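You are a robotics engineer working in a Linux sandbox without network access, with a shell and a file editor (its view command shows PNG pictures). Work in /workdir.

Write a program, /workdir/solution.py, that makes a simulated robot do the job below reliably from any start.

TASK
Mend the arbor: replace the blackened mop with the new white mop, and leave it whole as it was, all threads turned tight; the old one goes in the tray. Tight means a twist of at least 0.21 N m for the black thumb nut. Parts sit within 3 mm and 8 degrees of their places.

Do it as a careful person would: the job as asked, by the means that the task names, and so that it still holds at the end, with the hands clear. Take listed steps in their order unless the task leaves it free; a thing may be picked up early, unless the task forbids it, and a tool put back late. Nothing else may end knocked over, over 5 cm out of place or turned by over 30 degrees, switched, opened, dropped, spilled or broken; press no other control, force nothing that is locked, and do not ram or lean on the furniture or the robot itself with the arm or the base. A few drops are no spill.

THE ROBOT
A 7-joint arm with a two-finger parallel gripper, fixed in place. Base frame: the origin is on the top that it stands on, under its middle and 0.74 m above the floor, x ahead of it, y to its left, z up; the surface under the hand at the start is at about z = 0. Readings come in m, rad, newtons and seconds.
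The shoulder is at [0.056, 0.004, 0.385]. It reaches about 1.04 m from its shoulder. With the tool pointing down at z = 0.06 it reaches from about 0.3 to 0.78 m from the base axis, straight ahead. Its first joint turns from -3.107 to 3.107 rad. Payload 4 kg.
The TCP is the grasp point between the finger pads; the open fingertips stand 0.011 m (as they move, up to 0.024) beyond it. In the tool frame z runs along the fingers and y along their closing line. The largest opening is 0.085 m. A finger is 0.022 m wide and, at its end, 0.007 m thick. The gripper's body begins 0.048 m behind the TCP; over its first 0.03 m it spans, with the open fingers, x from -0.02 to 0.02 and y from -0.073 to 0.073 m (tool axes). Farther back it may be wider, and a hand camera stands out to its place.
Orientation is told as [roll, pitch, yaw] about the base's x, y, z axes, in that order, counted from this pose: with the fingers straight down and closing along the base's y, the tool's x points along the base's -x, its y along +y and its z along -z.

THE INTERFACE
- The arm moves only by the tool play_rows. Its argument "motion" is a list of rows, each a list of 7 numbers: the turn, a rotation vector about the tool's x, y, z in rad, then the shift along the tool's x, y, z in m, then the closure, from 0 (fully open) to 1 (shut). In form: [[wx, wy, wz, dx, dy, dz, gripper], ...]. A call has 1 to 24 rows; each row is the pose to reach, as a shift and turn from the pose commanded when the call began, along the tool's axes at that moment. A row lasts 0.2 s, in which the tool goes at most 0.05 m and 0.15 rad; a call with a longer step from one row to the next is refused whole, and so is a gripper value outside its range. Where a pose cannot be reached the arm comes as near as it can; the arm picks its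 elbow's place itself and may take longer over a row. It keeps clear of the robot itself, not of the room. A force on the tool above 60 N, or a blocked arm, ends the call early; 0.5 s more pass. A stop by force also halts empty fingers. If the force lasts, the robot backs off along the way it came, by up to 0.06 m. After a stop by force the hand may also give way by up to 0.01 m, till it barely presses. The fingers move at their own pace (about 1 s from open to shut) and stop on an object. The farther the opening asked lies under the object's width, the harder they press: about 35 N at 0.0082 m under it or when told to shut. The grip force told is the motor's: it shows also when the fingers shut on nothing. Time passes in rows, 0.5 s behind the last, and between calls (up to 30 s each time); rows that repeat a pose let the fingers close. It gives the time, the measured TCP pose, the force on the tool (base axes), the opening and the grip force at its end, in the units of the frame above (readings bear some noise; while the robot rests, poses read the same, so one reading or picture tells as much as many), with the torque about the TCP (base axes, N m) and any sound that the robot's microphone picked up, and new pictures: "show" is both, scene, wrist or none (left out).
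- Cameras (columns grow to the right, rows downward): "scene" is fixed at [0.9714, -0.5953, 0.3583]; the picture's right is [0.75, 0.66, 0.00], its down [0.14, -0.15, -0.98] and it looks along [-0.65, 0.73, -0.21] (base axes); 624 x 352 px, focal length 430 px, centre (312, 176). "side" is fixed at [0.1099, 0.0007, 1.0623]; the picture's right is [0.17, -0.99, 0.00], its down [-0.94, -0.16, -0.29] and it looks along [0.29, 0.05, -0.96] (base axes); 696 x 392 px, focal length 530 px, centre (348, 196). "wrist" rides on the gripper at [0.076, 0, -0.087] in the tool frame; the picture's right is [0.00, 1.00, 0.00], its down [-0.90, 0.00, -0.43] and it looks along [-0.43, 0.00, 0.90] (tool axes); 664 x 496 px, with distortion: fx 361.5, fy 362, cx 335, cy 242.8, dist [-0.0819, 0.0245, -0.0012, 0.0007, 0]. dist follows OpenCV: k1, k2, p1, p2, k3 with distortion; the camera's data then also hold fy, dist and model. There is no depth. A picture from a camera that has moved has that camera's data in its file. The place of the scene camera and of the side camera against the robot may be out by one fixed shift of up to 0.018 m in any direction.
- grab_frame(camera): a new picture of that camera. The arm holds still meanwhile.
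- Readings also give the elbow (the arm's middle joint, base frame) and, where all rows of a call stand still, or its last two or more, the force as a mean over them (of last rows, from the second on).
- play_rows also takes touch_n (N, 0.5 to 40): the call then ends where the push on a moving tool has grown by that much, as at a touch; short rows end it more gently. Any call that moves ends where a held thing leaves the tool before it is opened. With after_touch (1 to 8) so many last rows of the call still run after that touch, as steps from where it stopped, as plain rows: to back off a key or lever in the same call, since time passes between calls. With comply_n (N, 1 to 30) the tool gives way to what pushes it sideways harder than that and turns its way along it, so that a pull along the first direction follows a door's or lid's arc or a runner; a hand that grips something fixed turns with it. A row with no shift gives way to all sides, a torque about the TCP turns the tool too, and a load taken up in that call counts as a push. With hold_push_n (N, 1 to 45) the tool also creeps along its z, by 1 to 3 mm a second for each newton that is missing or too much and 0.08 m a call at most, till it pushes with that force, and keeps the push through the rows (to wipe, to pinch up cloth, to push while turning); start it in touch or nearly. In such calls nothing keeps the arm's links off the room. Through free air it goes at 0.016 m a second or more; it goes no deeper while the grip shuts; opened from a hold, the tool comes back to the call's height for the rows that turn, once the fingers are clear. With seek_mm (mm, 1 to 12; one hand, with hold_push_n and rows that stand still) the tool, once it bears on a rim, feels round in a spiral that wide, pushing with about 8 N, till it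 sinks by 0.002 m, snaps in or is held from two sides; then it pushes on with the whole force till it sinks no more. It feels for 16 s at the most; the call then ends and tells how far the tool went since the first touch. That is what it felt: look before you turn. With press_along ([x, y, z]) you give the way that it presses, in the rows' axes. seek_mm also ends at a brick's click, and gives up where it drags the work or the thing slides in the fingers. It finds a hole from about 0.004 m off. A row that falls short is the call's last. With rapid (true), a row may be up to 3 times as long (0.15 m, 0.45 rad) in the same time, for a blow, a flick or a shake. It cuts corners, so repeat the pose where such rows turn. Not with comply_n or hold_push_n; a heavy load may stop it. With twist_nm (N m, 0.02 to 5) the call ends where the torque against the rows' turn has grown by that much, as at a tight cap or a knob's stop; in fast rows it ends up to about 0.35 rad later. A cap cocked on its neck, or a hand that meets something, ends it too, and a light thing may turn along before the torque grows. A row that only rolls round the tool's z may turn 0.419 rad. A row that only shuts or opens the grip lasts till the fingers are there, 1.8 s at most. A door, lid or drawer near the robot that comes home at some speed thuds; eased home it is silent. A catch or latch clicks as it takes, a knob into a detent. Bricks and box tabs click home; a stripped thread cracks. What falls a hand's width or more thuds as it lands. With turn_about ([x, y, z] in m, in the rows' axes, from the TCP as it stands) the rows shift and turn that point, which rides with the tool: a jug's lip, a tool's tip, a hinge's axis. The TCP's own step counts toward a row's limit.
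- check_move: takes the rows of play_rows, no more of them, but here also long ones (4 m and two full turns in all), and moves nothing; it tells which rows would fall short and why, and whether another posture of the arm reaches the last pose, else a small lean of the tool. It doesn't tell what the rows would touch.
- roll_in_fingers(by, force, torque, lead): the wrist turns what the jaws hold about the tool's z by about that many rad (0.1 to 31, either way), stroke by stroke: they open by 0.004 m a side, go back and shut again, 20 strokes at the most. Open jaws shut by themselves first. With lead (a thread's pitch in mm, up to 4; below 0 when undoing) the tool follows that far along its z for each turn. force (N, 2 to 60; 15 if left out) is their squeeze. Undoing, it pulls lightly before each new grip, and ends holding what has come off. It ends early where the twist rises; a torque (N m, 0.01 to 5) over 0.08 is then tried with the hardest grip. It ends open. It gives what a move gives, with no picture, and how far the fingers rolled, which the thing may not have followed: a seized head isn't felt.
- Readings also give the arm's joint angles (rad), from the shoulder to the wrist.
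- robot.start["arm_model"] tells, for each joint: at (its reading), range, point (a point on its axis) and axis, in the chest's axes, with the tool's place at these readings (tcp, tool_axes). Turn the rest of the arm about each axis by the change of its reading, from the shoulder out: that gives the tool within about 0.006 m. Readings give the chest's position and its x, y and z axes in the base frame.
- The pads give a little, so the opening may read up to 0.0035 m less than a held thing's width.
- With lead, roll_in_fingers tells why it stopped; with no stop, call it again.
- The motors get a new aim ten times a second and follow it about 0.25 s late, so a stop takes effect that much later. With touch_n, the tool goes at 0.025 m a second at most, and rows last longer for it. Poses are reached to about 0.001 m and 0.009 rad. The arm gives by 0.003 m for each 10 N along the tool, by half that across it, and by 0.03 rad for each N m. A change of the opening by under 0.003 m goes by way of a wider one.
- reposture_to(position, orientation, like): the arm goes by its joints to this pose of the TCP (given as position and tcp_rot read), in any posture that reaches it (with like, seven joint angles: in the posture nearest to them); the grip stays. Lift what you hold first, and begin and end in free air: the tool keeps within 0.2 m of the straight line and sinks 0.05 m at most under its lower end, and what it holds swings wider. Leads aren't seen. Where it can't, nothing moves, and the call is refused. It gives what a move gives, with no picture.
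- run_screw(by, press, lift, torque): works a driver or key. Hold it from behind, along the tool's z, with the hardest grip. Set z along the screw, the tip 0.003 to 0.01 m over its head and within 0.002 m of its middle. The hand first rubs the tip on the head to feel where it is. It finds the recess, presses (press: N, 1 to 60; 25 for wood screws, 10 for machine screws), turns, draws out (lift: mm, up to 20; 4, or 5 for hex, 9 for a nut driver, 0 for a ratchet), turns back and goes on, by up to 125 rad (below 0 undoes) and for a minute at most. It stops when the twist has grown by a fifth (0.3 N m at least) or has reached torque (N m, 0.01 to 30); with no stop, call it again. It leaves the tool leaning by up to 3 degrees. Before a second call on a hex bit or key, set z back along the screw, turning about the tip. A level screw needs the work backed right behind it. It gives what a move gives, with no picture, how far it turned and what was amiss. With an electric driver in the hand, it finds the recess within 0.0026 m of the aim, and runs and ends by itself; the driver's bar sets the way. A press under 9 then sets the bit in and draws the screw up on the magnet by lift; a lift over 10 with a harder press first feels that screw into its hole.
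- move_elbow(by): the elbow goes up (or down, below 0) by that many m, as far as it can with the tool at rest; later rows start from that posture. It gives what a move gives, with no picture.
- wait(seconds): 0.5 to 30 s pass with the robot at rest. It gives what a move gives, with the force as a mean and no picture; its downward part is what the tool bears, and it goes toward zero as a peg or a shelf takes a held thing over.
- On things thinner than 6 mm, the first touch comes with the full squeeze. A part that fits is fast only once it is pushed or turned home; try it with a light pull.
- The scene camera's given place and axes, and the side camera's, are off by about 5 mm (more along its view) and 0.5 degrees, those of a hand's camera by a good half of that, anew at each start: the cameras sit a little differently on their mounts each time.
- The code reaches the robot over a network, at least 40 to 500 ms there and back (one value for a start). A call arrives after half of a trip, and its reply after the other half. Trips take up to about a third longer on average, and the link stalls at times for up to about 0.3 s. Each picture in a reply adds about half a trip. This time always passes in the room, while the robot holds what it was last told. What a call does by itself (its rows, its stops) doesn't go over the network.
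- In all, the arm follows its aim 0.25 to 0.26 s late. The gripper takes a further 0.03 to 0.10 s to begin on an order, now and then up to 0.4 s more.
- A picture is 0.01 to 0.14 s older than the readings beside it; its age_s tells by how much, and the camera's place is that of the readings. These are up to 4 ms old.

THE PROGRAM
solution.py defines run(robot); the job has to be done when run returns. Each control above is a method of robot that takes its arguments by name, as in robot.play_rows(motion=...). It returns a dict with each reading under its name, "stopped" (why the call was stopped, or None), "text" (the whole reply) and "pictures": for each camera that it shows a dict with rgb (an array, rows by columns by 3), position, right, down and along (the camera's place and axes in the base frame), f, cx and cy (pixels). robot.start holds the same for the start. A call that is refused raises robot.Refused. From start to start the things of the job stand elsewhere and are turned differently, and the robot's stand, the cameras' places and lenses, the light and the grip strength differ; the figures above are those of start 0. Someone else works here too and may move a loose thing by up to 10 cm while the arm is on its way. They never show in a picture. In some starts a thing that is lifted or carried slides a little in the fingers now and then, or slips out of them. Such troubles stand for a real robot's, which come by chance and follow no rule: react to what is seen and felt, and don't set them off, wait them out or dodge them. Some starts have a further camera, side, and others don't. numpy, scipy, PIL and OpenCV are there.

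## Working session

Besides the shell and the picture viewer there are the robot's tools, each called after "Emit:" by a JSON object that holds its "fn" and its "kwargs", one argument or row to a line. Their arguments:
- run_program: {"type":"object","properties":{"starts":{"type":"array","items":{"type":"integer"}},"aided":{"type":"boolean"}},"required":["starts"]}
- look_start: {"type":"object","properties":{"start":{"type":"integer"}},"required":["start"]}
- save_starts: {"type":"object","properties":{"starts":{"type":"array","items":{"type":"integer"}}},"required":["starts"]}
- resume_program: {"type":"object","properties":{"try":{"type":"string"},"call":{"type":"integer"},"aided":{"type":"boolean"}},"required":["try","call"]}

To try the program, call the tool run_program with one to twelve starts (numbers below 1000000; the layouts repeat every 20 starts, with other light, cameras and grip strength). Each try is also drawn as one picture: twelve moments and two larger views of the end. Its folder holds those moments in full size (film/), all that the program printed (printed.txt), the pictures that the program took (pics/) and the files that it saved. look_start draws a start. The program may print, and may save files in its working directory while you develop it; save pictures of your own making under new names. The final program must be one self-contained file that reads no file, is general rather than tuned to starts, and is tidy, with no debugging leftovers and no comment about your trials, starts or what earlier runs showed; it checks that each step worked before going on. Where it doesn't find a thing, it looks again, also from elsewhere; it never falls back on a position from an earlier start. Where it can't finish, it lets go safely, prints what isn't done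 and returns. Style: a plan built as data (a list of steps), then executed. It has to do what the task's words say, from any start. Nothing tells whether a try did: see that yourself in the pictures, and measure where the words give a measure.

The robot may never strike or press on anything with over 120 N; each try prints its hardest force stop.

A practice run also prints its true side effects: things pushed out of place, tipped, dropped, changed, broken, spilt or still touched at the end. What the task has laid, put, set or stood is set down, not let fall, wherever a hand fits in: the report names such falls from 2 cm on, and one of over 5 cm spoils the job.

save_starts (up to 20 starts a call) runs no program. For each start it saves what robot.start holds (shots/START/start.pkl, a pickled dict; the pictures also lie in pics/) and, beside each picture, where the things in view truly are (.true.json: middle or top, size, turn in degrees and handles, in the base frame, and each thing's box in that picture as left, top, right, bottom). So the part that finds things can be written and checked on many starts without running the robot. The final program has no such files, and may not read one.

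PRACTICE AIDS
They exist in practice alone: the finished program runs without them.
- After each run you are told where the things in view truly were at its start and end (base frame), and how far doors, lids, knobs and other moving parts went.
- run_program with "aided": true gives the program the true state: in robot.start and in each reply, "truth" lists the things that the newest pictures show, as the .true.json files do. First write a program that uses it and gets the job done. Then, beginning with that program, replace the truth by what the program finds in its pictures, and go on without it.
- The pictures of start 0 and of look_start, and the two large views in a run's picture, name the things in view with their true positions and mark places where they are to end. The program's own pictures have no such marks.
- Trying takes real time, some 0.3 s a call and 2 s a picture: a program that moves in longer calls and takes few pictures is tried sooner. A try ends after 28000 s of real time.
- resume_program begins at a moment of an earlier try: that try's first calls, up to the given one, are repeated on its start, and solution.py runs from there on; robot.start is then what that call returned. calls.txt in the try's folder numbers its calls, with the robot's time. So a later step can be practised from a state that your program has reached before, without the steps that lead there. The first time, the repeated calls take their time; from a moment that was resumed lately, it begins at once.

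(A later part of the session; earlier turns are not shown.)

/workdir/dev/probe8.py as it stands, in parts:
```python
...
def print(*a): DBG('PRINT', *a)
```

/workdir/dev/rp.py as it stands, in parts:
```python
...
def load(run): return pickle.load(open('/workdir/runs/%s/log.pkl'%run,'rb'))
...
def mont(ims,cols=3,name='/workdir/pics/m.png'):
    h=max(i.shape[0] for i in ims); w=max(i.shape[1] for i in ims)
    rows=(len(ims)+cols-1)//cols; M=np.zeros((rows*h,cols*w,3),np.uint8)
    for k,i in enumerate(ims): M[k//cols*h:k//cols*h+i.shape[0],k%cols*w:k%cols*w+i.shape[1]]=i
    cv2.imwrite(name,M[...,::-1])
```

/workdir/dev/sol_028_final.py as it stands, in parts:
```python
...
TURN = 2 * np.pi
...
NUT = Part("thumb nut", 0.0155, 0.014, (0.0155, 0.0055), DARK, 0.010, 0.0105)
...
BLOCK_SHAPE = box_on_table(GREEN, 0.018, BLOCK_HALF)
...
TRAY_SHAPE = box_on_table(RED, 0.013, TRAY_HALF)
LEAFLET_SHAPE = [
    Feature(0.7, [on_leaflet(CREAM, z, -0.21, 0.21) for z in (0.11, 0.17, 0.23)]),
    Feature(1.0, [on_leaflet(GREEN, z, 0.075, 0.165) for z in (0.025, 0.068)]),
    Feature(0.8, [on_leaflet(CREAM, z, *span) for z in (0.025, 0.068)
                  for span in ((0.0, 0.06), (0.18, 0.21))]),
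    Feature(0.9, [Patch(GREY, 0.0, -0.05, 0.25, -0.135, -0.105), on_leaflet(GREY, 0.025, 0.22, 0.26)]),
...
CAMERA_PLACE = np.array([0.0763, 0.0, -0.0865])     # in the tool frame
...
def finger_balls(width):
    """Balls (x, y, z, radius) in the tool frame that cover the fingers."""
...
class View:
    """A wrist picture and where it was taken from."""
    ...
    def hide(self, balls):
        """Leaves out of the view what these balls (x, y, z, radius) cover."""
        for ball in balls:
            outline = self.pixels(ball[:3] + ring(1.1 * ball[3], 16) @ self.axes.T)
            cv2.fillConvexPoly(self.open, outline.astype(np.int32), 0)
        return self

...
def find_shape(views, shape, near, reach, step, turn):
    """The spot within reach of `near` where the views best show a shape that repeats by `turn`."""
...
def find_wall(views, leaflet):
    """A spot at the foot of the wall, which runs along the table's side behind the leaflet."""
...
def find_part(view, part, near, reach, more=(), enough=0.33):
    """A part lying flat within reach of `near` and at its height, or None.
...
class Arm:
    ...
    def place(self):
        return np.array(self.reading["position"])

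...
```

View /workdir/runs/028_start132/film.png

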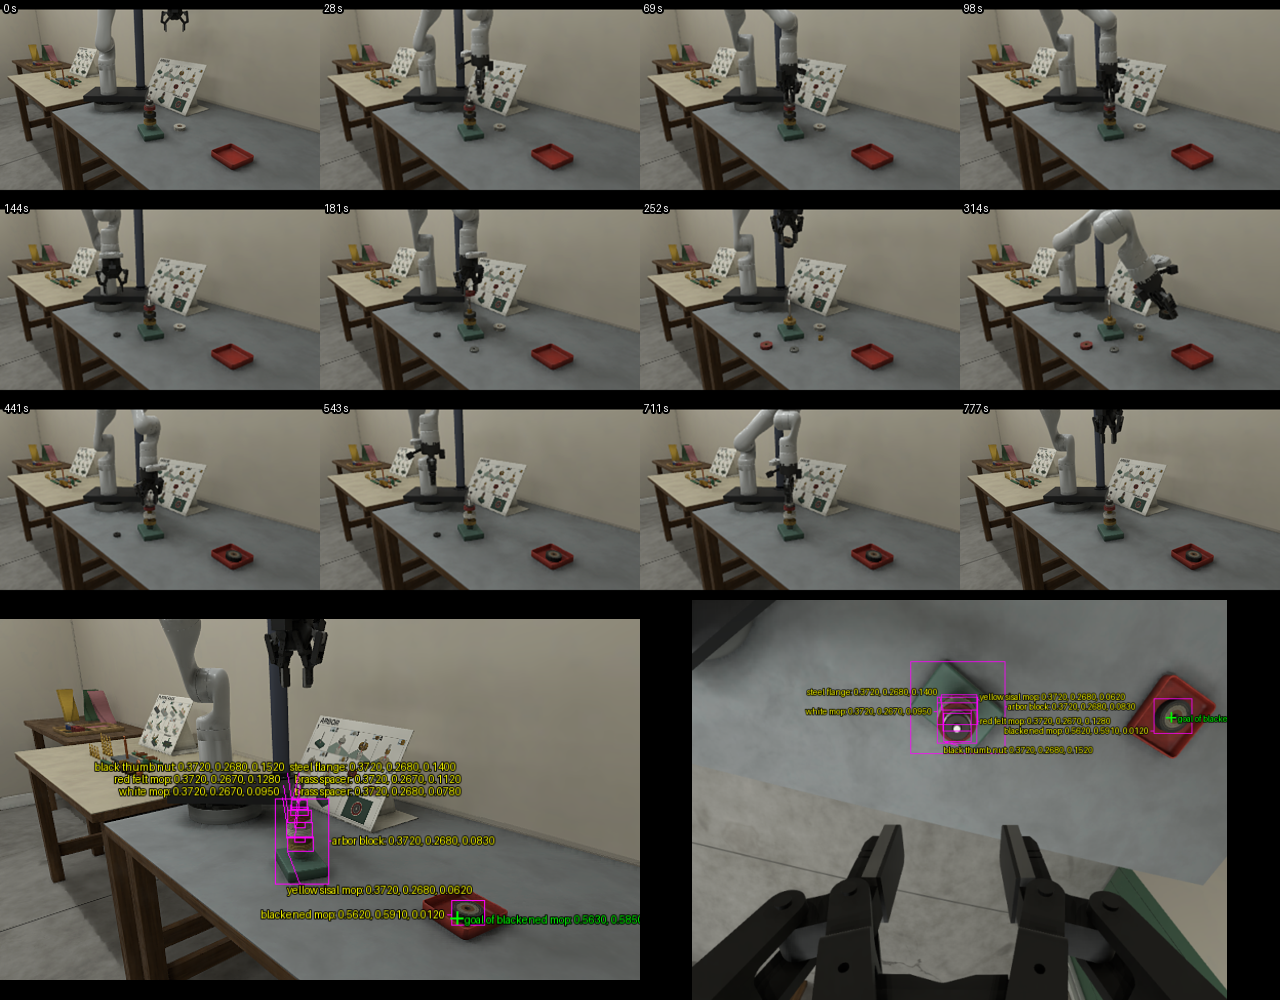

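```bash
cd /workdir; cat dev/build.sh; cat dev/res.sh; cat dev/tr.sh; cat dev/devtail.py; cat dev/rp.py; grep -n "# DEV" dev/parts/*.py | cut -c1-170
```

```text
#!/bin/bash
# usage: dev/build.sh dev|final
cd /workdir
if [ "$1" = final ]; then cat dev/parts/*.py | grep -v '# DEV$' > solution.py; else cat dev/parts/*.py dev/devtail.py > solution.py; fi
python -m py_compile solution.py && wc -l solution.py
#!/bin/bash
for d in /workdir/runs/$1_start*; do echo "== $(basename $d)"; grep -E '^(INJECT|PRINT|RESCUE|CRASH|boss)' $d/trace.txt | grep -v "isn't between the fingers" | sed -E 's/^PRINT [^:]*: /  /; s/; the commanded.*//' | cut -c1-110 | uniq -c | sed 's/^ *1 //; s/^ *//' ; done
#!/bin/bash
# usage: dev/tr.sh RUNDIR from-pattern nlines   (short trace; only truth of the named part)
f=/workdir/runs/$1/trace.txt
grep -n "" $f | sed -n "/$2/,\$p" | head -${3:-60} | sed -E 's/^[0-9]+://; s/stopped in row ([0-9]+): the force on the tool changed.*/TOUCH\1/; s/; the commanded pose is now the measured one/ MEAS/; s/arbblo\[[^]]*\]\/0 //' | { if [ -n "$4" ]; then python3 -c "
import sys,re
for l in sys.stdin:
    if ' pic[' in l:
        w=l.split(); l=' '.join(w[:2]+[x for x in w[2:] if re.match('$4',x)])+'\n'
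    sys.stdout.write(l)"; else cat; fi; } | cut -c1-200


# ---- dev logging
import pickle, time, builtins, traceback
LOG, LINES = [], []
def fmt(x):
    if isinstance(x, np.ndarray): return np.array2string(x, precision=4 if abs(x).max() < 1 else 2, suppress_small=True, separator=',').replace(' ', '')
    if isinstance(x, (float, np.floating)): return '%.3f' % x
    return str(x)
def DBG(*a):
    LINES.append(' '.join(fmt(x) for x in a)); LOG.append(('dbg', a))
def print(*a):
    DBG('PRINT', *a); builtins.print(*a)
class Spy:
    def __init__(s, r):
        s.r = r; s.start = r.start; s.Refused = r.Refused; s.n = 0; s.last = r.start
        LOG.append(('start', {}, r.start))
    def __getattr__(s, name):
        def f(**kw):
            s.n += 1
            try: o = getattr(s.r, name)(**kw)
            except s.Refused as e:
                LINES.append('%d %s REFUSED %s' % (s.n, name, e)); raise
            LOG.append((name, kw, o))
            k = {a: b for a, b in kw.items() if a not in ('motion', 'like', 'position', 'orientation', 'camera')}
            if 'position' in o:
                s.last = o
                extra = [l for l in o['text'].split('\n') if 'sound' in l or 'heard' in l or 'reach' in l]
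                LINES.append('%d %.1f %s%s n%d p%s y%.2f q%s F%s M%.2f w%.4f %s %s' % (s.n, o['time'], name[:4], k or '', len(kw.get('motion', [])), fmt(np.array(o['position'])), o['tcp_rot'][2], ",".join("%.1f" % q for q in o["joint angles"][4:]), o['wrist_force'], o['moment'][2], o['width'], (o['stopped'] or '')[:150], extra or ''))
            elif name == 'grab_frame':
                LINES.append('%d pic[%d] %s' % (s.n, len(LOG) - 1, ' '.join('%s%s/%s' % (t['name'].split()[-2][:3] + t['name'].split()[-1][:3], t['centre'], t['tilt']) for t in o.get('truth', []) if 'centre' in t and ' ' in t['name'] and t['name'] not in ('yellow sisal mop', 'arbor leaflet') and not (t['name'] in ('steel flange', 'brass spacer') and .045 < t['centre'][2] < .08)).replace(', ', ',')))
            elif 'every row' not in o['text']: LINES.append('%d check %s' % (s.n, o['text'][:80].replace('\n', ' ')))
            return o
        return f
_run = run
def run(robot):
    t = time.time()
    try: _run(Spy(robot))
    except Exception: DBG('CRASH', traceback.format_exc()); raise
    finally:
        open('trace.txt', 'w').write('\n'.join(LINES) + '\n'); pickle.dump(LOG, open('log.pkl', 'wb'))
        builtins.print('real %.0f s' % (time.time() - t))
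import pickle, numpy as np, cv2, glob, sys
sys.path.insert(0,'/workdir/dev')
def DBG(*a):
    if VERB: print(*[np.round(x,4) if isinstance(x,(np.ndarray,float,np.floating)) else x for x in a])
VERB=True
for f in sorted(glob.glob('/workdir/dev/parts/*.py')): exec(open(f).read())
def load(run): return pickle.load(open('/workdir/runs/%s/log.pkl'%run,'rb'))
def reading(log,i):
    for e in log[:i][::-1]:
        if e[0]!='dbg' and 'position' in e[2]: return e[2]
def mount(log):
    m=np.zeros(6)
    for e in log:
        if e[0]=='dbg' and e[1][0]=='mount': m=e[1][1]/1e3
    return m
def pic(log,i): return log[i][2]['pictures']['wrist']
class FakeRobot:
    Refused=KeyError
    def __init__(s,r): s.start=r
def job_at(log,i):
    j=Job(FakeRobot(reading(log,i))); j.mount=mount(log); return j
def crop(log,i,box=(200,150,470,420),s=2):
    im=pic(log,i)['rgb'][box[1]:box[3],box[0]:box[2]]
    return cv2.resize(im,None,fx=s,fy=s,interpolation=cv2.INTER_CUBIC)
def mont(ims,cols=3,name='/workdir/pics/m.png'):
    h=max(i.shape[0] for i in ims); w=max(i.shape[1] for i in ims)
    rows=(len(ims)+cols-1)//cols; M=np.zeros((rows*h,cols*w,3),np.uint8)
    for k,i in enumerate(ims): M[k//cols*h:k//cols*h+i.shape[0],k%cols*w:k%cols*w+i.shape[1]]=i
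    cv2.imwrite(name,M[...,::-1])
dev/parts/30_view.py:105:    DBG('shape', len(shape), best.place, best.yaw, best.score)  # DEV
dev/parts/30_view.py:184:    DBG('part', part.name, place, contrast[best], share[best], scale, fit)  # DEV
dev/parts/30_view.py:203:    DBG('something', sharp.mean())  # DEV
dev/parts/30_view.py:210:    DBG('boss', np.ptp(view.sample(view.tints, face)[..., 0], axis=0).mean())  # DEV
dev/parts/30_view.py:262:    DBG('solid', part.name, middles[0], poles[0], score.max())  # DEV
dev/parts/60_job.py:104:                DBG('way', part.name, gap, way[-1].yaw - outward_yaw(way[-1].place), way[-1].lean)  # DEV
dev/parts/60_job.py:161:                    DBG('wall', bench.wall.place, bench.wall.yaw)  # DEV
dev/parts/60_job.py:354:        DBG('hold', part.name, self.held.offset * 1e3, (self.held.offset + slide) * 1e3, (self.held.offset + slide / 2) * 1e3)  # DEV
dev/parts/60_job.py:397:        DBG('mount', self.mount * 1e3, [len(each) for each in seen], np.ptp([p for _, p in seen[0]], axis=0) * 1e3)  # DEV
dev/parts/60_job.py:476:        DBG('tight', bench.nut_rise)  # DEV
dev/parts/60_job.py:592:        DBG('astray', pose.place, pose.yaw, pose.lean, release, tilt)  # DEV
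dev/parts/70_plan.py:39:        DBG('STEP', step[0])  # DEV
```

```bash
cd /workdir; cp -r dev/parts dev/parts_028; dev/build.sh dev
```

```text
1445 solution.py
```

Emit:
{"fn": "run_program", "kwargs": {
  "starts": [132]
}}

```text
start 132: the program ran to its end; ended at 576 s after 351 calls; force stops 0; side effects: none; picture: runs/029_start132/film.png
truly, at the start (base frame, m): arbor block middle [0.372, 0.268, 0.083], turned 22.0 degrees; yellow sisal mop middle [0.372, 0.268, 0.062], turned 22.0 degrees; brass spacer middle [0.372, 0.268, 0.078], turned 22.0 degrees; white mop middle [0.313, 0.402, 0.008], turned 37.0 degrees; brass spacer middle [0.372, 0.268, 0.112], turned 22.0 degrees; red felt mop middle [0.372, 0.268, 0.128], turned 22.0 degrees; steel flange middle [0.372, 0.268, 0.14], turned 22.0 degrees; black thumb nut middle [0.372, 0.268, 0.152], turned 22.0 degrees; blackened mop middle [0.372, 0.268, 0.095], turned 22.0 degrees; scrap top [0.563, 0.585, 0.004], turned 34.0 degrees; arbor leaflet middle [-0.063, 0.376, 0.133], turned 40.0 degrees
truly, at the end (base frame, m): arbor block middle [0.372, 0.268, 0.083], turned 22.0 degrees; yellow sisal mop middle [0.372, 0.268, 0.062], turned 21.0 degrees; brass spacer middle [0.372, 0.268, 0.078], turned 21.0 degrees; white mop middle [0.373, 0.268, 0.095], turned 20.0 degrees; brass spacer middle [0.372, 0.268, 0.112], turned 21.0 degrees; red felt mop middle [0.372, 0.268, 0.128], turned 19.0 degrees; steel flange middle [0.372, 0.268, 0.14], turned 20.0 degrees; black thumb nut middle [0.372, 0.268, 0.152], turned 49.0 degrees; blackened mop middle [0.564, 0.592, 0.012], turned 169.0 degrees; scrap top [0.563, 0.585, 0.004], turned 34.0 degrees
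put the blackened mop in the tray: the arm fell short of a pose
Done: the white mop is on, the nut is tight and the blackened mop is in the tray.
real 496 s
```

```bash
cd /workdir; f=runs/029_start132/trace.txt; n=$(grep -n "STEP put the blackened" $f | cut -d: -f1); sed -n "$n,+42p" $f | cut -c1-210; echo ...; grep -n "^way\|check" $f | cut -c1-160
```

```text
STEP put the blackened mop in the tray
way blackened mop 0.030 -1.206 0.600
134 224.1 play n3 p[0.4003,0.3818,0.2086] y-2.38 q0.5,1.0,-0.5 F[-0.6, -0.9, -0.9] M0.02 w0.0735  
135 226.7 play n10 p[0.3341,0.2919,0.2095] y2.56 q0.2,0.7,-1.6 F[0.6, -0.1, -0.1] M0.01 w0.0735  
136 pic[199] 
part blackened mop [0.3721,0.268,0.103] 0.658 0.760 -0.008 0.812
137 228.6 play n5 p[0.3687,0.27,0.2093] y2.56 q0.8,0.8,-2.3 F[0.0, 0.3, -0.2] M-0.03 w0.0735  
138 231.1 play{'touch_n': 8} n5 p[0.3687,0.2697,0.1609] y2.56 q0.8,0.7,-2.4 F[-0.5, -0.7, 0.1] M-0.02 w0.0735  
139 233.7 play{'touch_n': 8} n10 p[0.37,0.2701,0.1106] y2.56 q0.9,0.6,-2.5 F[0.4, 0.0, -0.2] M0.01 w0.0735  
140 235.2 play n1 p[0.3699,0.2702,0.111] y2.56 q0.9,0.6,-2.5 F[0.2, 0.0, 0.6] M-0.02 w0.0558  
141 239.7 play{'touch_n': 9} n20 p[0.3699,0.2703,0.2104] y2.56 q0.8,0.8,-2.3 F[0.7, 0.8, 0.0] M0.03 w0.0558  
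way blackened mop 0.030 -1.203 0.600
143 240.9 play n2 p[0.3693,0.2694,0.2807] y2.56 q0.7,1.0,-2.2 F[0.0, 0.0, -0.1] M0.05 w0.0558  
144 244.5 play n10 p[0.447,0.615,0.2798] y2.74 q0.5,1.8,-1.5 F[-0.8, 1.1, 0.3] M0.02 w0.0558  ['out of reach, approached as far as the arm can: row 10 (row 10: joint 4 at its end (1 is at the shoulder); short b
PRINT put the blackened mop in the tray: the arm fell short of a pose
145 245.6 wait{'seconds': 0.5} n0 p[0.4471,0.615,0.2802] y2.73 q0.5,1.8,-1.5 F[0.6, -0.1, -0.1] M0.00 w0.0558  
146 247.6 play n5 p[0.3941,0.5392,0.3493] y2.74 q0.2,1.6,-1.5 F[-0.1, 0.1, -0.5] M-0.02 w0.0558  
147 252.2 repo n0 p[0.3724,0.268,0.4197] y-2.52 q0.1,1.4,-0.2 F[-0.4, 0.2, -0.1] M0.01 w0.0558  
148 253.0 play n1 p[0.3725,0.2682,0.4195] y-2.52 q0.1,1.4,-0.2 F[-0.4, 0.0, -0.5] M-0.01 w0.0558  
149 pic[215] 
150 255.4 play n5 p[0.3713,0.2689,0.4198] y1.77 q-0.4,1.4,-1.7 F[-0.3, 0.0, -0.3] M0.03 w0.0558  
151 pic[217] 
152 259.5 play n10 p[0.3724,0.2686,0.4193] y-0.52 q0.6,1.6,1.3 F[-0.8, -0.2, 0.2] M-0.01 w0.0558  
153 pic[219] 
shape 2 [0.3721,0.268,0.] 0.349 0.553
shape 2 [0.5641,0.586,0.] 0.611 0.948
part white mop [0.3132,0.4026,0.016] 0.725 0.509 0.045 0.375
part white mop [0.3129,0.4013,0.016] 0.805 1.000 0.014 0.854
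part white mop [0.3132,0.4026,0.016] 0.725 0.509 0.045 0.375
part white mop [0.3129,0.4013,0.016] 0.805 1.000 0.014 0.854
part thumb nut [0.4026,0.1231,0.014] 0.563 0.867 0.053 0.820
part thumb nut [0.4027,0.1227,0.014] 0.764 1.000 -0.018 0.914
part flange [0.5165,0.2985,0.01] 0.851 0.486 -0.007 1.000
part flange [0.5165,0.298,0.01] 0.792 1.000 -0.015 0.992
part flange [0.5162,0.2984,0.01] 0.811 1.000 -0.010 1.000
part red mop [0.4922,0.1839,0.014] 0.737 1.000 -0.014 0.974
part red mop [0.4918,0.1839,0.014] 0.727 1.000 0.005 0.958
part spacer [0.4228,0.4026,0.018] 0.831 0.998 -0.009 0.992
part spacer [0.4226,0.4014,0.018] 0.778 0.949 -0.024 0.977
part spacer [0.4223,0.4029,0.018] 0.836 1.000 0.008 0.961
154 267.0 repo n0 p[0.2269,0.3538,0.4199] y-2.14 q0.1,1.4,-0.2 F[0.4, -0.1, -0.8] M-0.01 w0.0558  
155 267.8 play n1 p[0.227,0.3537,0.4197] y-2.14 q0.1,1.4,-0.2 F[-1.1, 0.3, 0.7] M0.01 w0.0558  
156 pic[238] 
...
100:way thumb nut 0.030 0.000 0.000
114:way flange 0.030 0.000 0.000
123:way flange 0.030 0.000 0.000
137:way red mop 0.030 0.000 0.000
148:way red mop 0.030 -0.300 0.000
163:way spacer 0.030 0.000 0.000
174:way spacer 0.030 0.000 0.000
188:way blackened mop 0.030 -1.206 0.600
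198:way blackened mop 0.030 -1.203 0.600
241:way blackened mop 0.030 -0.906 0.600
252:way blackened mop 0.030 -0.906 0.600
263:180 check would fall short: row 3, 4, 6 (row 3: joint 4 at its end (1 is at the shoulder);
264:way blackened mop 0.030 1.204 0.600
283:way white mop 0.030 0.000 0.000
294:way white mop 0.030 0.000 0.000
310:way spacer 0.030 0.000 0.000
321:way spacer 0.030 -0.000 0.000
337:way red mop 0.030 -0.300 0.000
349:way red mop 0.030 -0.000 0.000
365:way flange 0.030 0.000 0.000
376:way flange 0.030 -0.001 0.000
392:way thumb nut 0.030 0.000 0.000
403:way thumb nut 0.030 -0.001 0.000
```

```bash
cd /workdir/runs; awk '{print $1,$2,$4}' 028_start132/calls.txt | sed -n 265,405p | awk '{if($3==p){c++}else{if(p)printf "%s %s %sx%d; ",n,t,p,c; p=$3;c=1;n=$1;t=$2}} END{print p,c}'; echo; ls 028_start132/pics | grep png | tr '\n' ' '; grep -n "wall\|^shape 4" 029_start132/trace.txt
```

```text
265 428.6 play_rowsx1; 266 428.7 grab_framex1; 267 429.0 check_movex1; 268 431.0 play_rowsx3; 271 433.9 grab_framex1; 272 436.3 play_rowsx5; 277 443.0 grab_framex1; 278 444.3 waitx1; 279 445.3 play_rowsx2; 281 448.4 reposture_tox1; 282 449.2 play_rowsx1; 283 449.3 grab_framex1; 284 451.7 play_rowsx1; 285 451.8 grab_framex1; 286 456.0 play_rowsx1; 287 456.1 grab_framex1; 288 458.4 waitx1; 289 459.4 play_rowsx1; 290 464.4 reposture_tox1; 291 465.2 play_rowsx1; 292 465.3 grab_framex1; 293 467.6 play_rowsx1; 294 467.7 grab_framex1; 295 471.6 play_rowsx1; 296 471.7 grab_framex1; 297 478.4 reposture_tox1; 298 479.2 play_rowsx1; 299 479.4 grab_framex1; 300 481.8 play_rowsx1; 301 481.9 grab_framex1; 302 485.9 play_rowsx1; 303 486.0 grab_framex1; 304 488.4 waitx1; 305 489.4 play_rowsx1; 306 494.1 reposture_tox1; 307 494.9 play_rowsx1; 308 495.0 grab_framex1; 309 497.3 play_rowsx1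; 310 497.4 grab_framex1; 311 501.4 play_rowsx1; 312 501.5 grab_framex1; 313 508.0 reposture_tox1; 314 508.8 play_rowsx1; 315 508.9 grab_framex1; 316 511.4 play_rowsx1; 317 511.5 grab_framex1; 318 515.6 play_rowsx1; 319 515.7 grab_framex1; 320 522.2 reposture_tox1; 321 523.0 play_rowsx1; 322 523.1 grab_framex1; 323 525.9 play_rowsx1; 324 526.0 grab_framex1; 325 530.0 play_rowsx1; 326 530.1 grab_framex1; 327 535.8 play_rowsx1; 328 535.9 grab_framex1; 329 539.0 play_rowsx1; 330 539.1 grab_framex1; 331 543.0 play_rowsx1; 332 543.0 grab_framex1; 333 544.6 check_movex1; 334 546.0 play_rowsx5; 339 557.7 waitx1; 340 558.8 play_rowsx4; 344 572.8 reposture_tox1; 345 573.6 play_rowsx1; 346 573.7 grab_framex1; 347 576.0 play_rowsx1; 348 576.2 grab_framex1; 349 580.1 play_rowsx1; 350 580.2 grab_framex1; 351 586.3 reposture_tox1; 352 587.1 play_rowsx1; 353 587.2 grab_framex1; 354 589.8 play_rowsx1; 355 589.9 grab_framex1; 356 594.0 play_rowsx1; 357 594.1 grab_framex1; 358 599.1 play_rowsx1; 359 599.2 grab_framex1; 360 602.3 play_rowsx1; 361 602.4 grab_framex1; 362 605.5 play_rowsx1; 363 605.6 grab_framex1; 364 607.1 check_movex1; 365 611.4 play_rowsx7; 372 630.9 check_movex1; 373 632.7 play_rowsx2; 375 634.1 grab_framex1; 376 635.5 play_rowsx6; 382 642.5 grab_framex1; 383 642.8 check_movex1; 384 643.8 play_rowsx2; 386 644.7 grab_framex1; 387 646.0 play_rowsx4; 391 651.3 grab_framex1; 392 651.5 check_movex1; 393 653.6 play_rowsx3; 396 656.3 grab_framex1; 397 658.7 play_rowsx5; 402 664.2 grab_framex1; play_rows 3

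000_scene.png 000_side.png 000_wrist.png 001_wrist.png 005_wrist.png 007_wrist.png 010_wrist.png 012_wrist.png 015_wrist.png 019_wrist.png 021_wrist.png 081_wrist.png 089_wrist.png 094_wrist.png 103_wrist.png 111_wrist.png 116_wrist.png 128_wrist.png 136_wrist.png 141_wrist.png 152_wrist.png 159_wrist.png 164_wrist.png 179_wrist.png 181_wrist.png 183_wrist.png 187_wrist.png 189_wrist.png 191_wrist.png 202_wrist.png 206_wrist.png 212_wrist.png 218_wrist.png 222_wrist.png 227_wrist.png 234_wrist.png 239_wrist.png 244_wrist.png 251_wrist.png 255_wrist.png 260_wrist.png 266_wrist.png 272_wrist.png 277_wrist.png 283_wrist.png 288_wrist.png 296_wrist.png 300_wrist.png 305_wrist.png 310_wrist.png 317_wrist.png 323_wrist.png 325_wrist.png 327_wrist.png 333_wrist.png 335_wrist.png 337_wrist.png 340_wrist.png 342_wrist.png 344_wrist.png 350_wrist.png 352_wrist.png 354_wrist.png 357_wrist.png 359_wrist.png 362_wrist.png 365_wrist.png 367_wrist.png 369_wrist.png 371_wrist.png 373_wrist.png 376_wrist.png 391_wrist.png 393_wrist.png 395_wrist.png 398_wrist.png 400_wrist.png 402_wrist.png 404_wrist.png 406_wrist.png 409_wrist.png 421_wrist.png 429_wrist.png 433_wrist.png 438_wrist.png 443_wrist.png 449_wrist.png 453_wrist.png 500_wrist.png 504_wrist.png 506_wrist.png 508_wrist.png 11:shape 4 [-0.0443,0.363,0.] 0.873 0.340
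12:wall [-0.1764,0.5002,0.] 0.767
```

```bash
cd /workdir; cat runs/028_start132/pics/005_wrist.json | head -c 700; echo; cat > dev/t7.py <<'EOF'
import sys, json
sys.path.insert(0,'/workdir/dev')
exec(open('/workdir/dev/rp.py').read())
from PIL import Image
run='028_start132'
def P(n):
    d=json.load(open('/workdir/runs/%s/pics/%03d_wrist.json'%(run,n)))
    d['rgb']=np.array(Image.open('/workdir/runs/%s/pics/%03d_wrist.png'%(run,n)).convert('RGB'))
    return d
def V(n,w=.06):
    p=P(n); v=View(p,np.zeros(6))
    cam=np.column_stack([p[k] for k in ('right','down','along')])
    A=cam@np.linalg.inv(np.array([[0,1,0],[-.9,0,-.43],[-.43,0,.9]]).T)
    tcp=np.array(p['position'])-A@CAMERA_PLACE
    b=finger_balls(w); b[:,:3]=tcp+b[:,:3]@A.T
    print(n,'tcp',tcp.round(3))
    return v.hide(b)
c=np.array([.372,.268,0])
vs=[V(n,.085) for n in (5,7,10)]
lf=find_shape(vs,LEAFLET_SHAPE,c,.7,.01,TURN); print(lf); print(find_wall(vs,lf))
for g in ((179,181,183),(187,189,191),(333,335,337),(340,342,344)):
    vs=[V(n) for n in g]
    find_shape(vs,BLOCK_SHAPE,c,.16,.004,np.pi); find_shape(vs,TRAY_SHAPE,c,.6,.006,TURN/4)
    for v in vs: print(find_part(v,NUT,np.array([.40,.12,.014]),.14))
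V(89);V(81)
EOF
python dev/t7.py
```

```text
{"position": [0.4175, 0.309, 0.5066], "right": [0.5967, -0.8025, 0.0005], "down": [-0.7257, -0.5393, 0.4273], "along": [-0.3426, -0.2553, -0.9041], "f": 361.5, "cx": 335.0, "cy": 242.8, "fy": 362.0, "dist": [-0.0819, 0.0245, -0.0012, 0.0007, 0], "model": "radial", "age_s": 0.023}
5 tcp [0.356 0.264 0.42 ]
7 tcp [0.356 0.263 0.419]
10 tcp [0.356 0.264 0.42 ]
shape 4 [-0.048  0.358  0.   ] 0.8727 0.3349
Spot(place=array([-0.048,  0.358,  0.   ]), yaw=np.float64(0.8726646259971648), score=0.33489006757736206)
Spot(place=array([-0.17300016,  0.48300026,  0.        ]), yaw=np.float64(0.7853977639232848), score=0.33489006757736206)
179 tcp [0.373 0.269 0.419]
181 tcp [0.372 0.269 0.419]
183 tcp [0.374 0.269 0.419]
shape 2 [0.372 0.268 0.   ] 0.3491 0.5157
shape 2 [0.558 0.58  0.   ] 0.6109 0.9135
None
part thumb nut [0.4071 0.1243 0.014 ] 0.5318 0.9462 0.0215 0.7734
Sighting(place=array([0.40709693, 0.12433753, 0.014     ]), quality=0.4112899899482727)
part thumb nut [0.3958 0.1205 0.014 ] 0.7597 1.0 -0.0261 0.9062
Sighting(place=array([0.39580216, 0.12052927, 0.014     ]), quality=0.6884769797325134)
187 tcp [0.228 0.354 0.419]
189 tcp [0.227 0.355 0.419]
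191 tcp [0.228 0.353 0.419]
shape 2 [0.368 0.272 0.   ] 0.4363 0.5232
shape 2 [0.558 0.58  0.   ] 0.6109 0.9002
part thumb nut [0.3953 0.1311 0.014 ] 0.7845 1.0 -0.0268 0.7734
Sighting(place=array([0.39530074, 0.13110125, 0.014     ]), quality=0.6067488193511963)
None
part thumb nut [0.3953 0.1195 0.014 ] 0.7777 1.0 -0.0265 0.8828
Sighting(place=array([0.39534829, 0.11953339, 0.014     ]), quality=0.6865214705467224)
333 tcp [0.373 0.269 0.419]
335 tcp [0.372 0.269 0.42 ]
337 tcp [0.373 0.269 0.42 ]
shape 2 [0.372 0.268 0.   ] 0.3491 0.5186
shape 2 [0.558 0.58  0.   ] 0.6109 0.6795
part thumb nut [0.3995 0.1311 0.014 ] 0.7463 1.0 -0.0241 0.9219
Sighting(place=array([0.39952478, 0.13112808, 0.014     ]), quality=0.6880383491516113)
part thumb nut [0.4076 0.124  0.014 ] 0.5415 0.8542 0.0344 0.7734
Sighting(place=array([0.40755509, 0.12403109, 0.014     ]), quality=0.4188225567340851)
part thumb nut [0.3963 0.1203 0.014 ] 0.7629 1.0 -0.0224 0.9219
Sighting(place=array([0.39625296, 0.12030322, 0.014     ]), quality=0.7032766938209534)
340 tcp [0.227 0.355 0.42 ]
342 tcp [0.227 0.354 0.419]
344 tcp [0.228 0.355 0.419]
shape 2 [0.368 0.272 0.   ] 0.4363 0.5656
shape 2 [0.558 0.58  0.   ] 0.6109 0.6517
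part thumb nut [0.3953 0.1309 0.014 ] 0.7869 1.0 -0.0249 0.8906
Sighting(place=array([0.39530449, 0.13085564, 0.014     ]), quality=0.7008028030395508)
None
part thumb nut [0.3946 0.1188 0.014 ] 0.7692 1.0 -0.0239 0.875
Sighting(place=array([0.39459909, 0.11875837, 0.014     ]), quality=0.6730919480323792)
89 tcp [0.375 0.115 0.089]
81 tcp [0.359 0.11  0.088]
```

```bash
cd /workdir; python - <<'EOF'
src=open('dev/t7.py').read().split("c=np.array")[0]
exec(src)
VERB=False
for g in ((179,181,183),(187,189,191),(333,335,337),(340,342,344),(350,352,354)):
    vs=[V(n) for n in g]
    for v in vs: 
        s=find_part(v,NUT,np.array([.40,.12,.014]),.55); print('   ',s and (s.place.round(3),round(s.quality,2)))
for n in (357,359,362,365,367,369,371,373,376,391,393,395): V(n)
ims=[P(n)['rgb'] for n in (179,181,183,333,335,337)]
mont(ims,3)
EOF
```

```text
179 tcp [0.373 0.269 0.419]
181 tcp [0.372 0.269 0.419]
183 tcp [0.374 0.269 0.419]
    (array([0.059, 0.414, 0.014]), 0.53)
    (array([0.072, 0.412, 0.014]), 0.56)
    (array([0.396, 0.121, 0.014]), 0.69)
187 tcp [0.228 0.354 0.419]
189 tcp [0.227 0.355 0.419]
191 tcp [0.228 0.353 0.419]
    (array([0.395, 0.131, 0.014]), 0.61)
    (array([0.078, 0.41 , 0.014]), 0.4)
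    (array([0.395, 0.12 , 0.014]), 0.69)
333 tcp [0.373 0.269 0.419]
335 tcp [0.372 0.269 0.42 ]
337 tcp [0.373 0.269 0.42 ]
    (array([0.4  , 0.131, 0.014]), 0.69)
    (array([0.072, 0.412, 0.014]), 0.58)
    (array([0.396, 0.12 , 0.014]), 0.7)
340 tcp [0.227 0.355 0.42 ]
342 tcp [0.227 0.354 0.419]
344 tcp [0.228 0.355 0.419]
    (array([0.395, 0.131, 0.014]), 0.7)
    (array([0.078, 0.41 , 0.014]), 0.44)
    (array([0.395, 0.119, 0.014]), 0.67)
350 tcp [0.372 0.27  0.42 ]
352 tcp [0.372 0.27  0.42 ]
354 tcp [0.373 0.269 0.419]
    (array([0.399, 0.131, 0.014]), 0.68)
    (array([0.072, 0.411, 0.014]), 0.54)
    (array([0.396, 0.12 , 0.014]), 0.71)
357 tcp [0.227 0.355 0.42 ]
359 tcp [0.226 0.355 0.42 ]
362 tcp [0.227 0.354 0.419]
365 tcp [0.059 0.417 0.42 ]
367 tcp [0.059 0.417 0.419]
369 tcp [0.059 0.416 0.419]
371 tcp [0.404 0.125 0.261]
373 tcp [0.402 0.125 0.26 ]
376 tcp [0.401 0.123 0.259]
391 tcp [0.373 0.269 0.419]
393 tcp [0.373 0.27  0.419]
395 tcp [0.372 0.269 0.419]
```

View /workdir/pics/m.png

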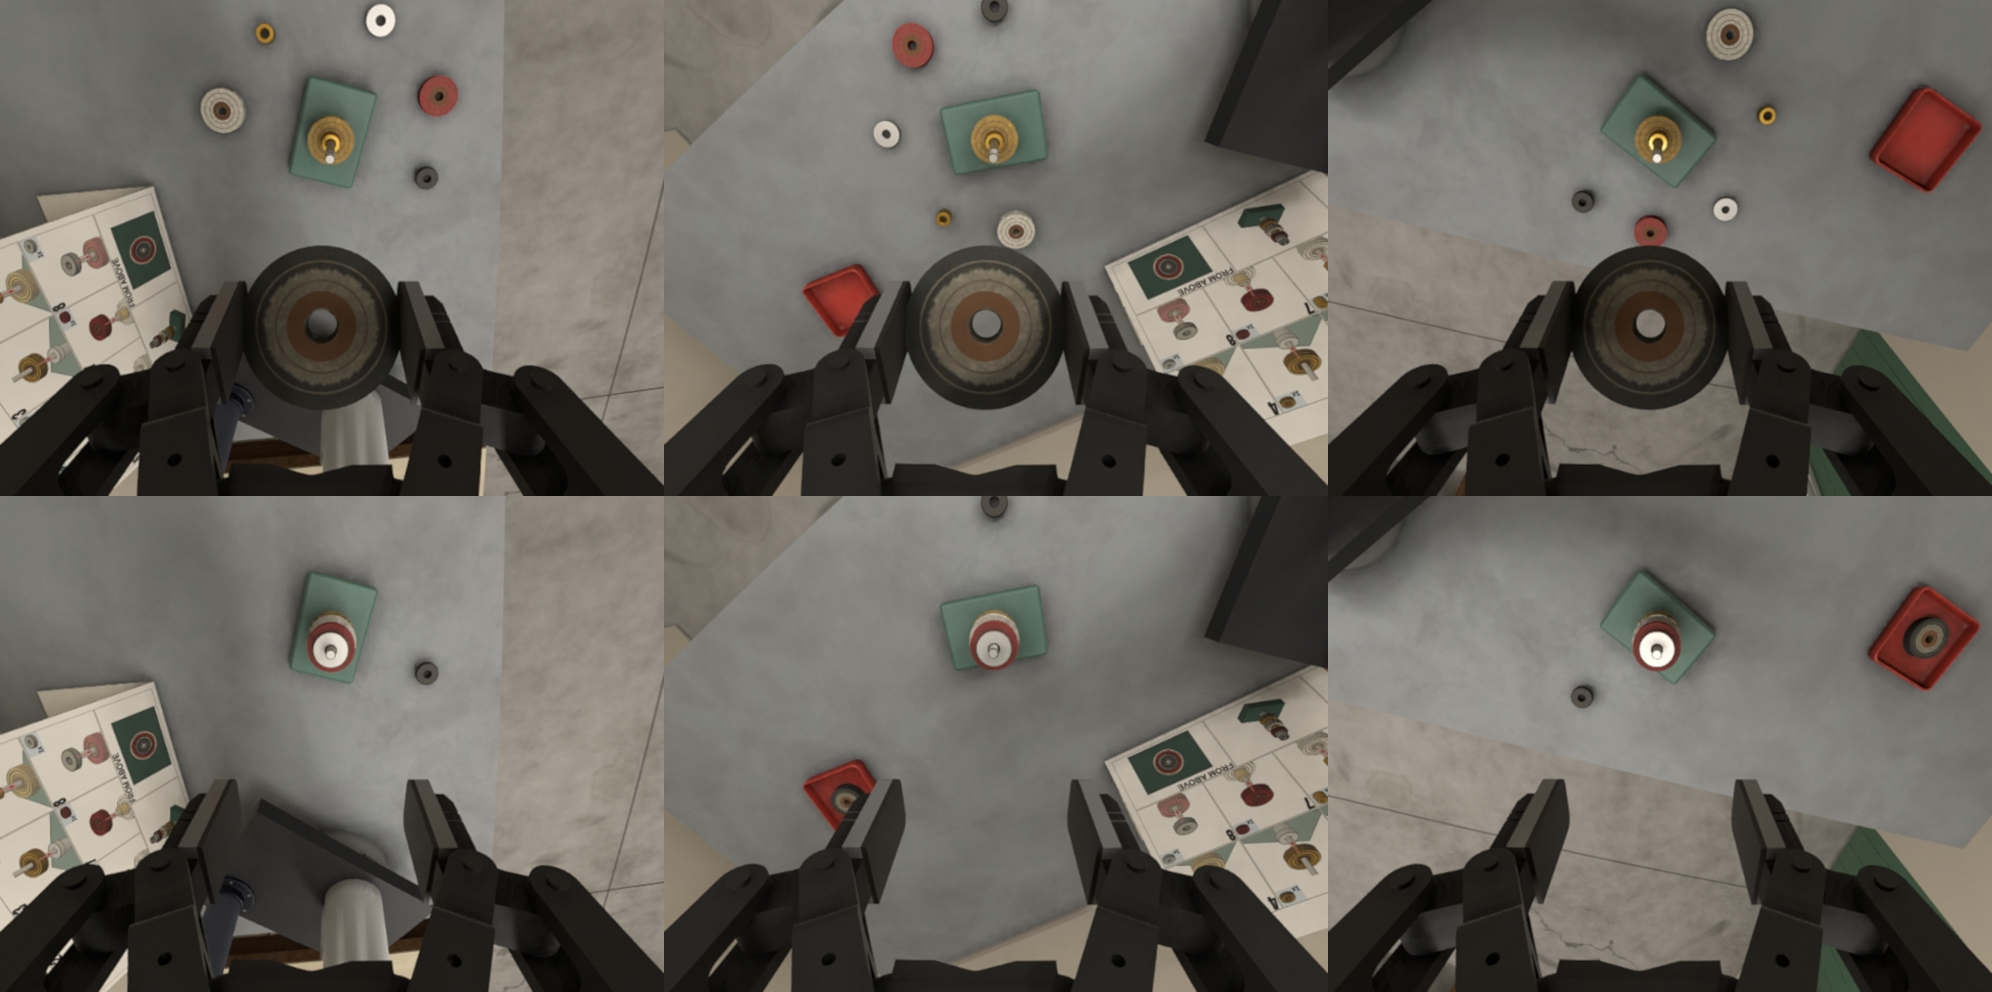

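```bash
cd /workdir; nproc; cat > dev/t8.py <<'EOF'
import sys, json, glob, numpy as np, cv2, pickle
from scipy import ndimage
from multiprocessing import Pool
def ref(f):
    rgb=cv2.imread(f)[...,::-1]
    red, green, blue = cv2.split(np.log(cv2.GaussianBlur(rgb.astype(np.float32), (0, 0), 0.8) + 4))
    image = np.dstack([green, red - green, blue - green])
    lit = image[::4, ::4][green[::4, ::4] > np.percentile(green, 30)]
    counts, reds, blues = np.histogram2d(lit[:, 1], lit[:, 2], 60, [(-0.3, 0.3)] * 2)
    i, j = np.unravel_index(ndimage.gaussian_filter(counts, 1).argmax(), counts.shape)
    table = np.hypot(lit[:, 1] - reds[i] - 0.005, lit[:, 2] - blues[j] - 0.005) < 0.025
    return np.median(lit[table], axis=0)
if __name__=='__main__':
    out={}
    with Pool(4) as p:
        for d in sorted(glob.glob('runs/026_*')+glob.glob('runs/028_*')):
            fs=sorted(glob.glob(d+'/pics/*_wrist.png'))
            R=np.array(p.map(ref,fs)); m=np.median(R,0); dev=np.hypot(*(R-m)[:,1:].T)
            out[d]=(fs,R)
            print(d[5:],len(fs),m.round(3),'bright %.2f..%.2f'%(R[:,0].min(),R[:,0].max()),'dev90 %.3f'%np.percentile(dev,90),[(f[-13:-10],*(r-m)[1:].round(2).tolist()) for f,r,x in zip(fs,R,dev) if x>.02][:8],(dev>.02).sum())
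    pickle.dump(out,open('dev/refs.pkl','wb'))
EOF
python dev/t8.py
```

```text
2
026_start100 52 [ 4.741e+00  1.000e-03 -1.900e-02] bright 4.56..4.90 dev90 0.005 [('000', 0.07000000029802322, -0.10999999940395355), ('001', 0.07000000029802322, -0.10999999940395355)] 2
026_start101 61 [ 4.999e+00 -4.400e-02  2.000e-03] bright 4.76..5.12 dev90 0.003 [] 0
026_start102 60 [ 4.961  0.016 -0.019] bright 4.72..5.10 dev90 0.004 [] 0
026_start103 55 [ 4.872  0.02  -0.046] bright 4.70..5.01 dev90 0.002 [] 0
026_start104 49 [ 4.59   0.037 -0.078] bright 4.34..4.73 dev90 0.004 [] 0
026_start105 71 [ 4.972  0.01  -0.006] bright 4.76..5.12 dev90 0.003 [] 0
026_start106 65 [ 5.01  -0.073  0.034] bright 4.85..5.16 dev90 0.003 [] 0
026_start107 49 [ 4.796  0.012 -0.044] bright 4.61..4.92 dev90 0.004 [] 0
026_start108 52 [ 4.878e+00  2.000e-03 -1.700e-02] bright 4.67..5.02 dev90 0.005 [('000', 0.029999999329447746, -0.03999999910593033), ('001', 0.029999999329447746, -0.03999999910593033)] 2
026_start109 49 [ 4.944 -0.064  0.036] bright 4.72..5.09 dev90 0.002 [] 0
026_start110 53 [ 4.934 -0.033 -0.033] bright 4.73..5.16 dev90 0.009 [] 0
026_start111 49 [ 4.951 -0.061  0.014] bright 4.81..5.09 dev90 0.002 [] 0
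028_start112 49 [ 4.891 -0.052  0.038] bright 4.72..5.01 dev90 0.003 [] 0
028_start113 49 [ 4.952 -0.041  0.007] bright 4.81..5.10 dev90 0.003 [] 0
028_start114 49 [ 4.949 -0.015 -0.017] bright 4.70..5.05 dev90 0.006 [] 0
028_start115 65 [ 4.927e+00 -2.000e-03 -2.800e-02] bright 4.75..5.12 dev90 0.004 [] 0
028_start116 53 [ 4.815 -0.031 -0.02 ] bright 4.66..4.94 dev90 0.004 [] 0
028_start117 49 [ 4.863  0.011 -0.026] bright 4.73..5.02 dev90 0.004 [] 0
028_start118 57 [ 4.681e+00  3.000e-03 -1.600e-02] bright 4.47..4.85 dev90 0.006 [('249', 0.029999999329447746, -0.05000000074505806), ('384', 0.029999999329447746, -0.05000000074505806)] 2
028_start119 58 [ 5.032e+00 -2.000e-03 -2.400e-02] bright 4.91..5.18 dev90 0.003 [] 0
028_start123 169 [ 4.755 -0.035 -0.015] bright 4.62..4.90 dev90 0.002 [] 0
028_start126 49 [ 4.762 -0.018  0.026] bright 4.65..4.88 dev90 0.005 [] 0
028_start132 90 [ 4.816  0.016 -0.039] bright 4.57..5.03 dev90 0.004 [('179', 0.03999999910593033, -0.03999999910593033), ('391', 0.03999999910593033, -0.03999999910593033)] 2
028_start137 52 [ 4.763 -0.115  0.029] bright 4.60..4.88 dev90 0.003 [] 0
```

```bash
cd /workdir; cat > dev/t9.py <<'EOF'
import sys, json, glob, numpy as np, cv2, pickle
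from scipy import ndimage
from multiprocessing import Pool
KS=(0,10,15,20,30,45)
def ref(f):
    rgb=cv2.imread(f)[...,::-1]
    red, green, blue = cv2.split(np.log(cv2.GaussianBlur(rgb.astype(np.float32), (0, 0), 0.8) + 4))
    image = np.dstack([green, red - green, blue - green])
    lit = image[::4, ::4][green[::4, ::4] > np.percentile(green, 30)]
    counts, reds, blues = np.histogram2d(lit[:, 1], lit[:, 2], 60, [(-0.3, 0.3)] * 2)
    out=[]
    for k in KS:
        c=ndimage.gaussian_filter(counts, 1)
        c=c*(c>.1*c.max())*np.exp(k*blues[1:])
        i, j = np.unravel_index(c.argmax(), counts.shape)
        table = np.hypot(lit[:, 1] - reds[i] - 0.005, lit[:, 2] - blues[j] - 0.005) < 0.025
        out.append(np.median(lit[table], axis=0))
    return out
if __name__=='__main__':
    tot=np.zeros((3,len(KS)),int); n=0; bad={k:[] for k in KS}
    with Pool(2) as p:
        for d in sorted(glob.glob('runs/02[1-8]_*')+glob.glob('runs/018_*')):
            fs=sorted(glob.glob(d+'/pics/*_wrist.png'))
            if len(fs)<20: continue
            R=np.array(p.map(ref,fs)); m=np.median(R[:,0],0); dev=np.linalg.norm((R-m)[...,1:],axis=-1)
            tot+=[(dev>.02).sum(0),(dev>.012).sum(0),(abs(R[...,0]-m[0])>.4).sum(0)]; n+=len(fs)
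            for a,k in enumerate(KS): bad[k]+=[(f[5:],*np.round((r[a]-m).tolist(),2).tolist()) for f,r,x in zip(fs,R,dev[:,a]) if x>.02]
    print(n,KS); print(tot)
    for k in (15,30): print(k,bad[k][:25])
EOF
python dev/t9.py
```

```text
4485 (0, 10, 15, 20, 30, 45)
[[61 15 14  1  0  0]
 [68 19 17  3  1  1]
 [ 4  0  0  0  0  0]]
15 [('018_start12/pics/000_wrist.png', -0.01, 0.04, -0.04), ('022_start44/pics/1077_wrist.png', 0.15, 0.03, -0.03), ('022_start44/pics/1082_wrist.png', 0.07, 0.03, -0.03), ('022_start44/pics/518_wrist.png', 0.09, 0.03, -0.03), ('022_start44/pics/523_wrist.png', 0.06, 0.03, -0.03), ('022_start44/pics/633_wrist.png', 0.06, 0.03, -0.03), ('022_start44/pics/638_wrist.png', 0.11, 0.03, -0.03), ('022_start44/pics/735_wrist.png', 0.12, 0.03, -0.03), ('022_start44/pics/739_wrist.png', 0.12, 0.03, -0.03), ('022_start44/pics/850_wrist.png', 0.14, 0.03, -0.03), ('022_start44/pics/854_wrist.png', 0.09, 0.03, -0.03), ('022_start44/pics/964_wrist.png', 0.25, 0.03, -0.03), ('022_start44/pics/968_wrist.png', 0.14, 0.03, -0.03), ('025_start58/pics/010_wrist.png', 0.07, 0.04, -0.04)]
30 []
```

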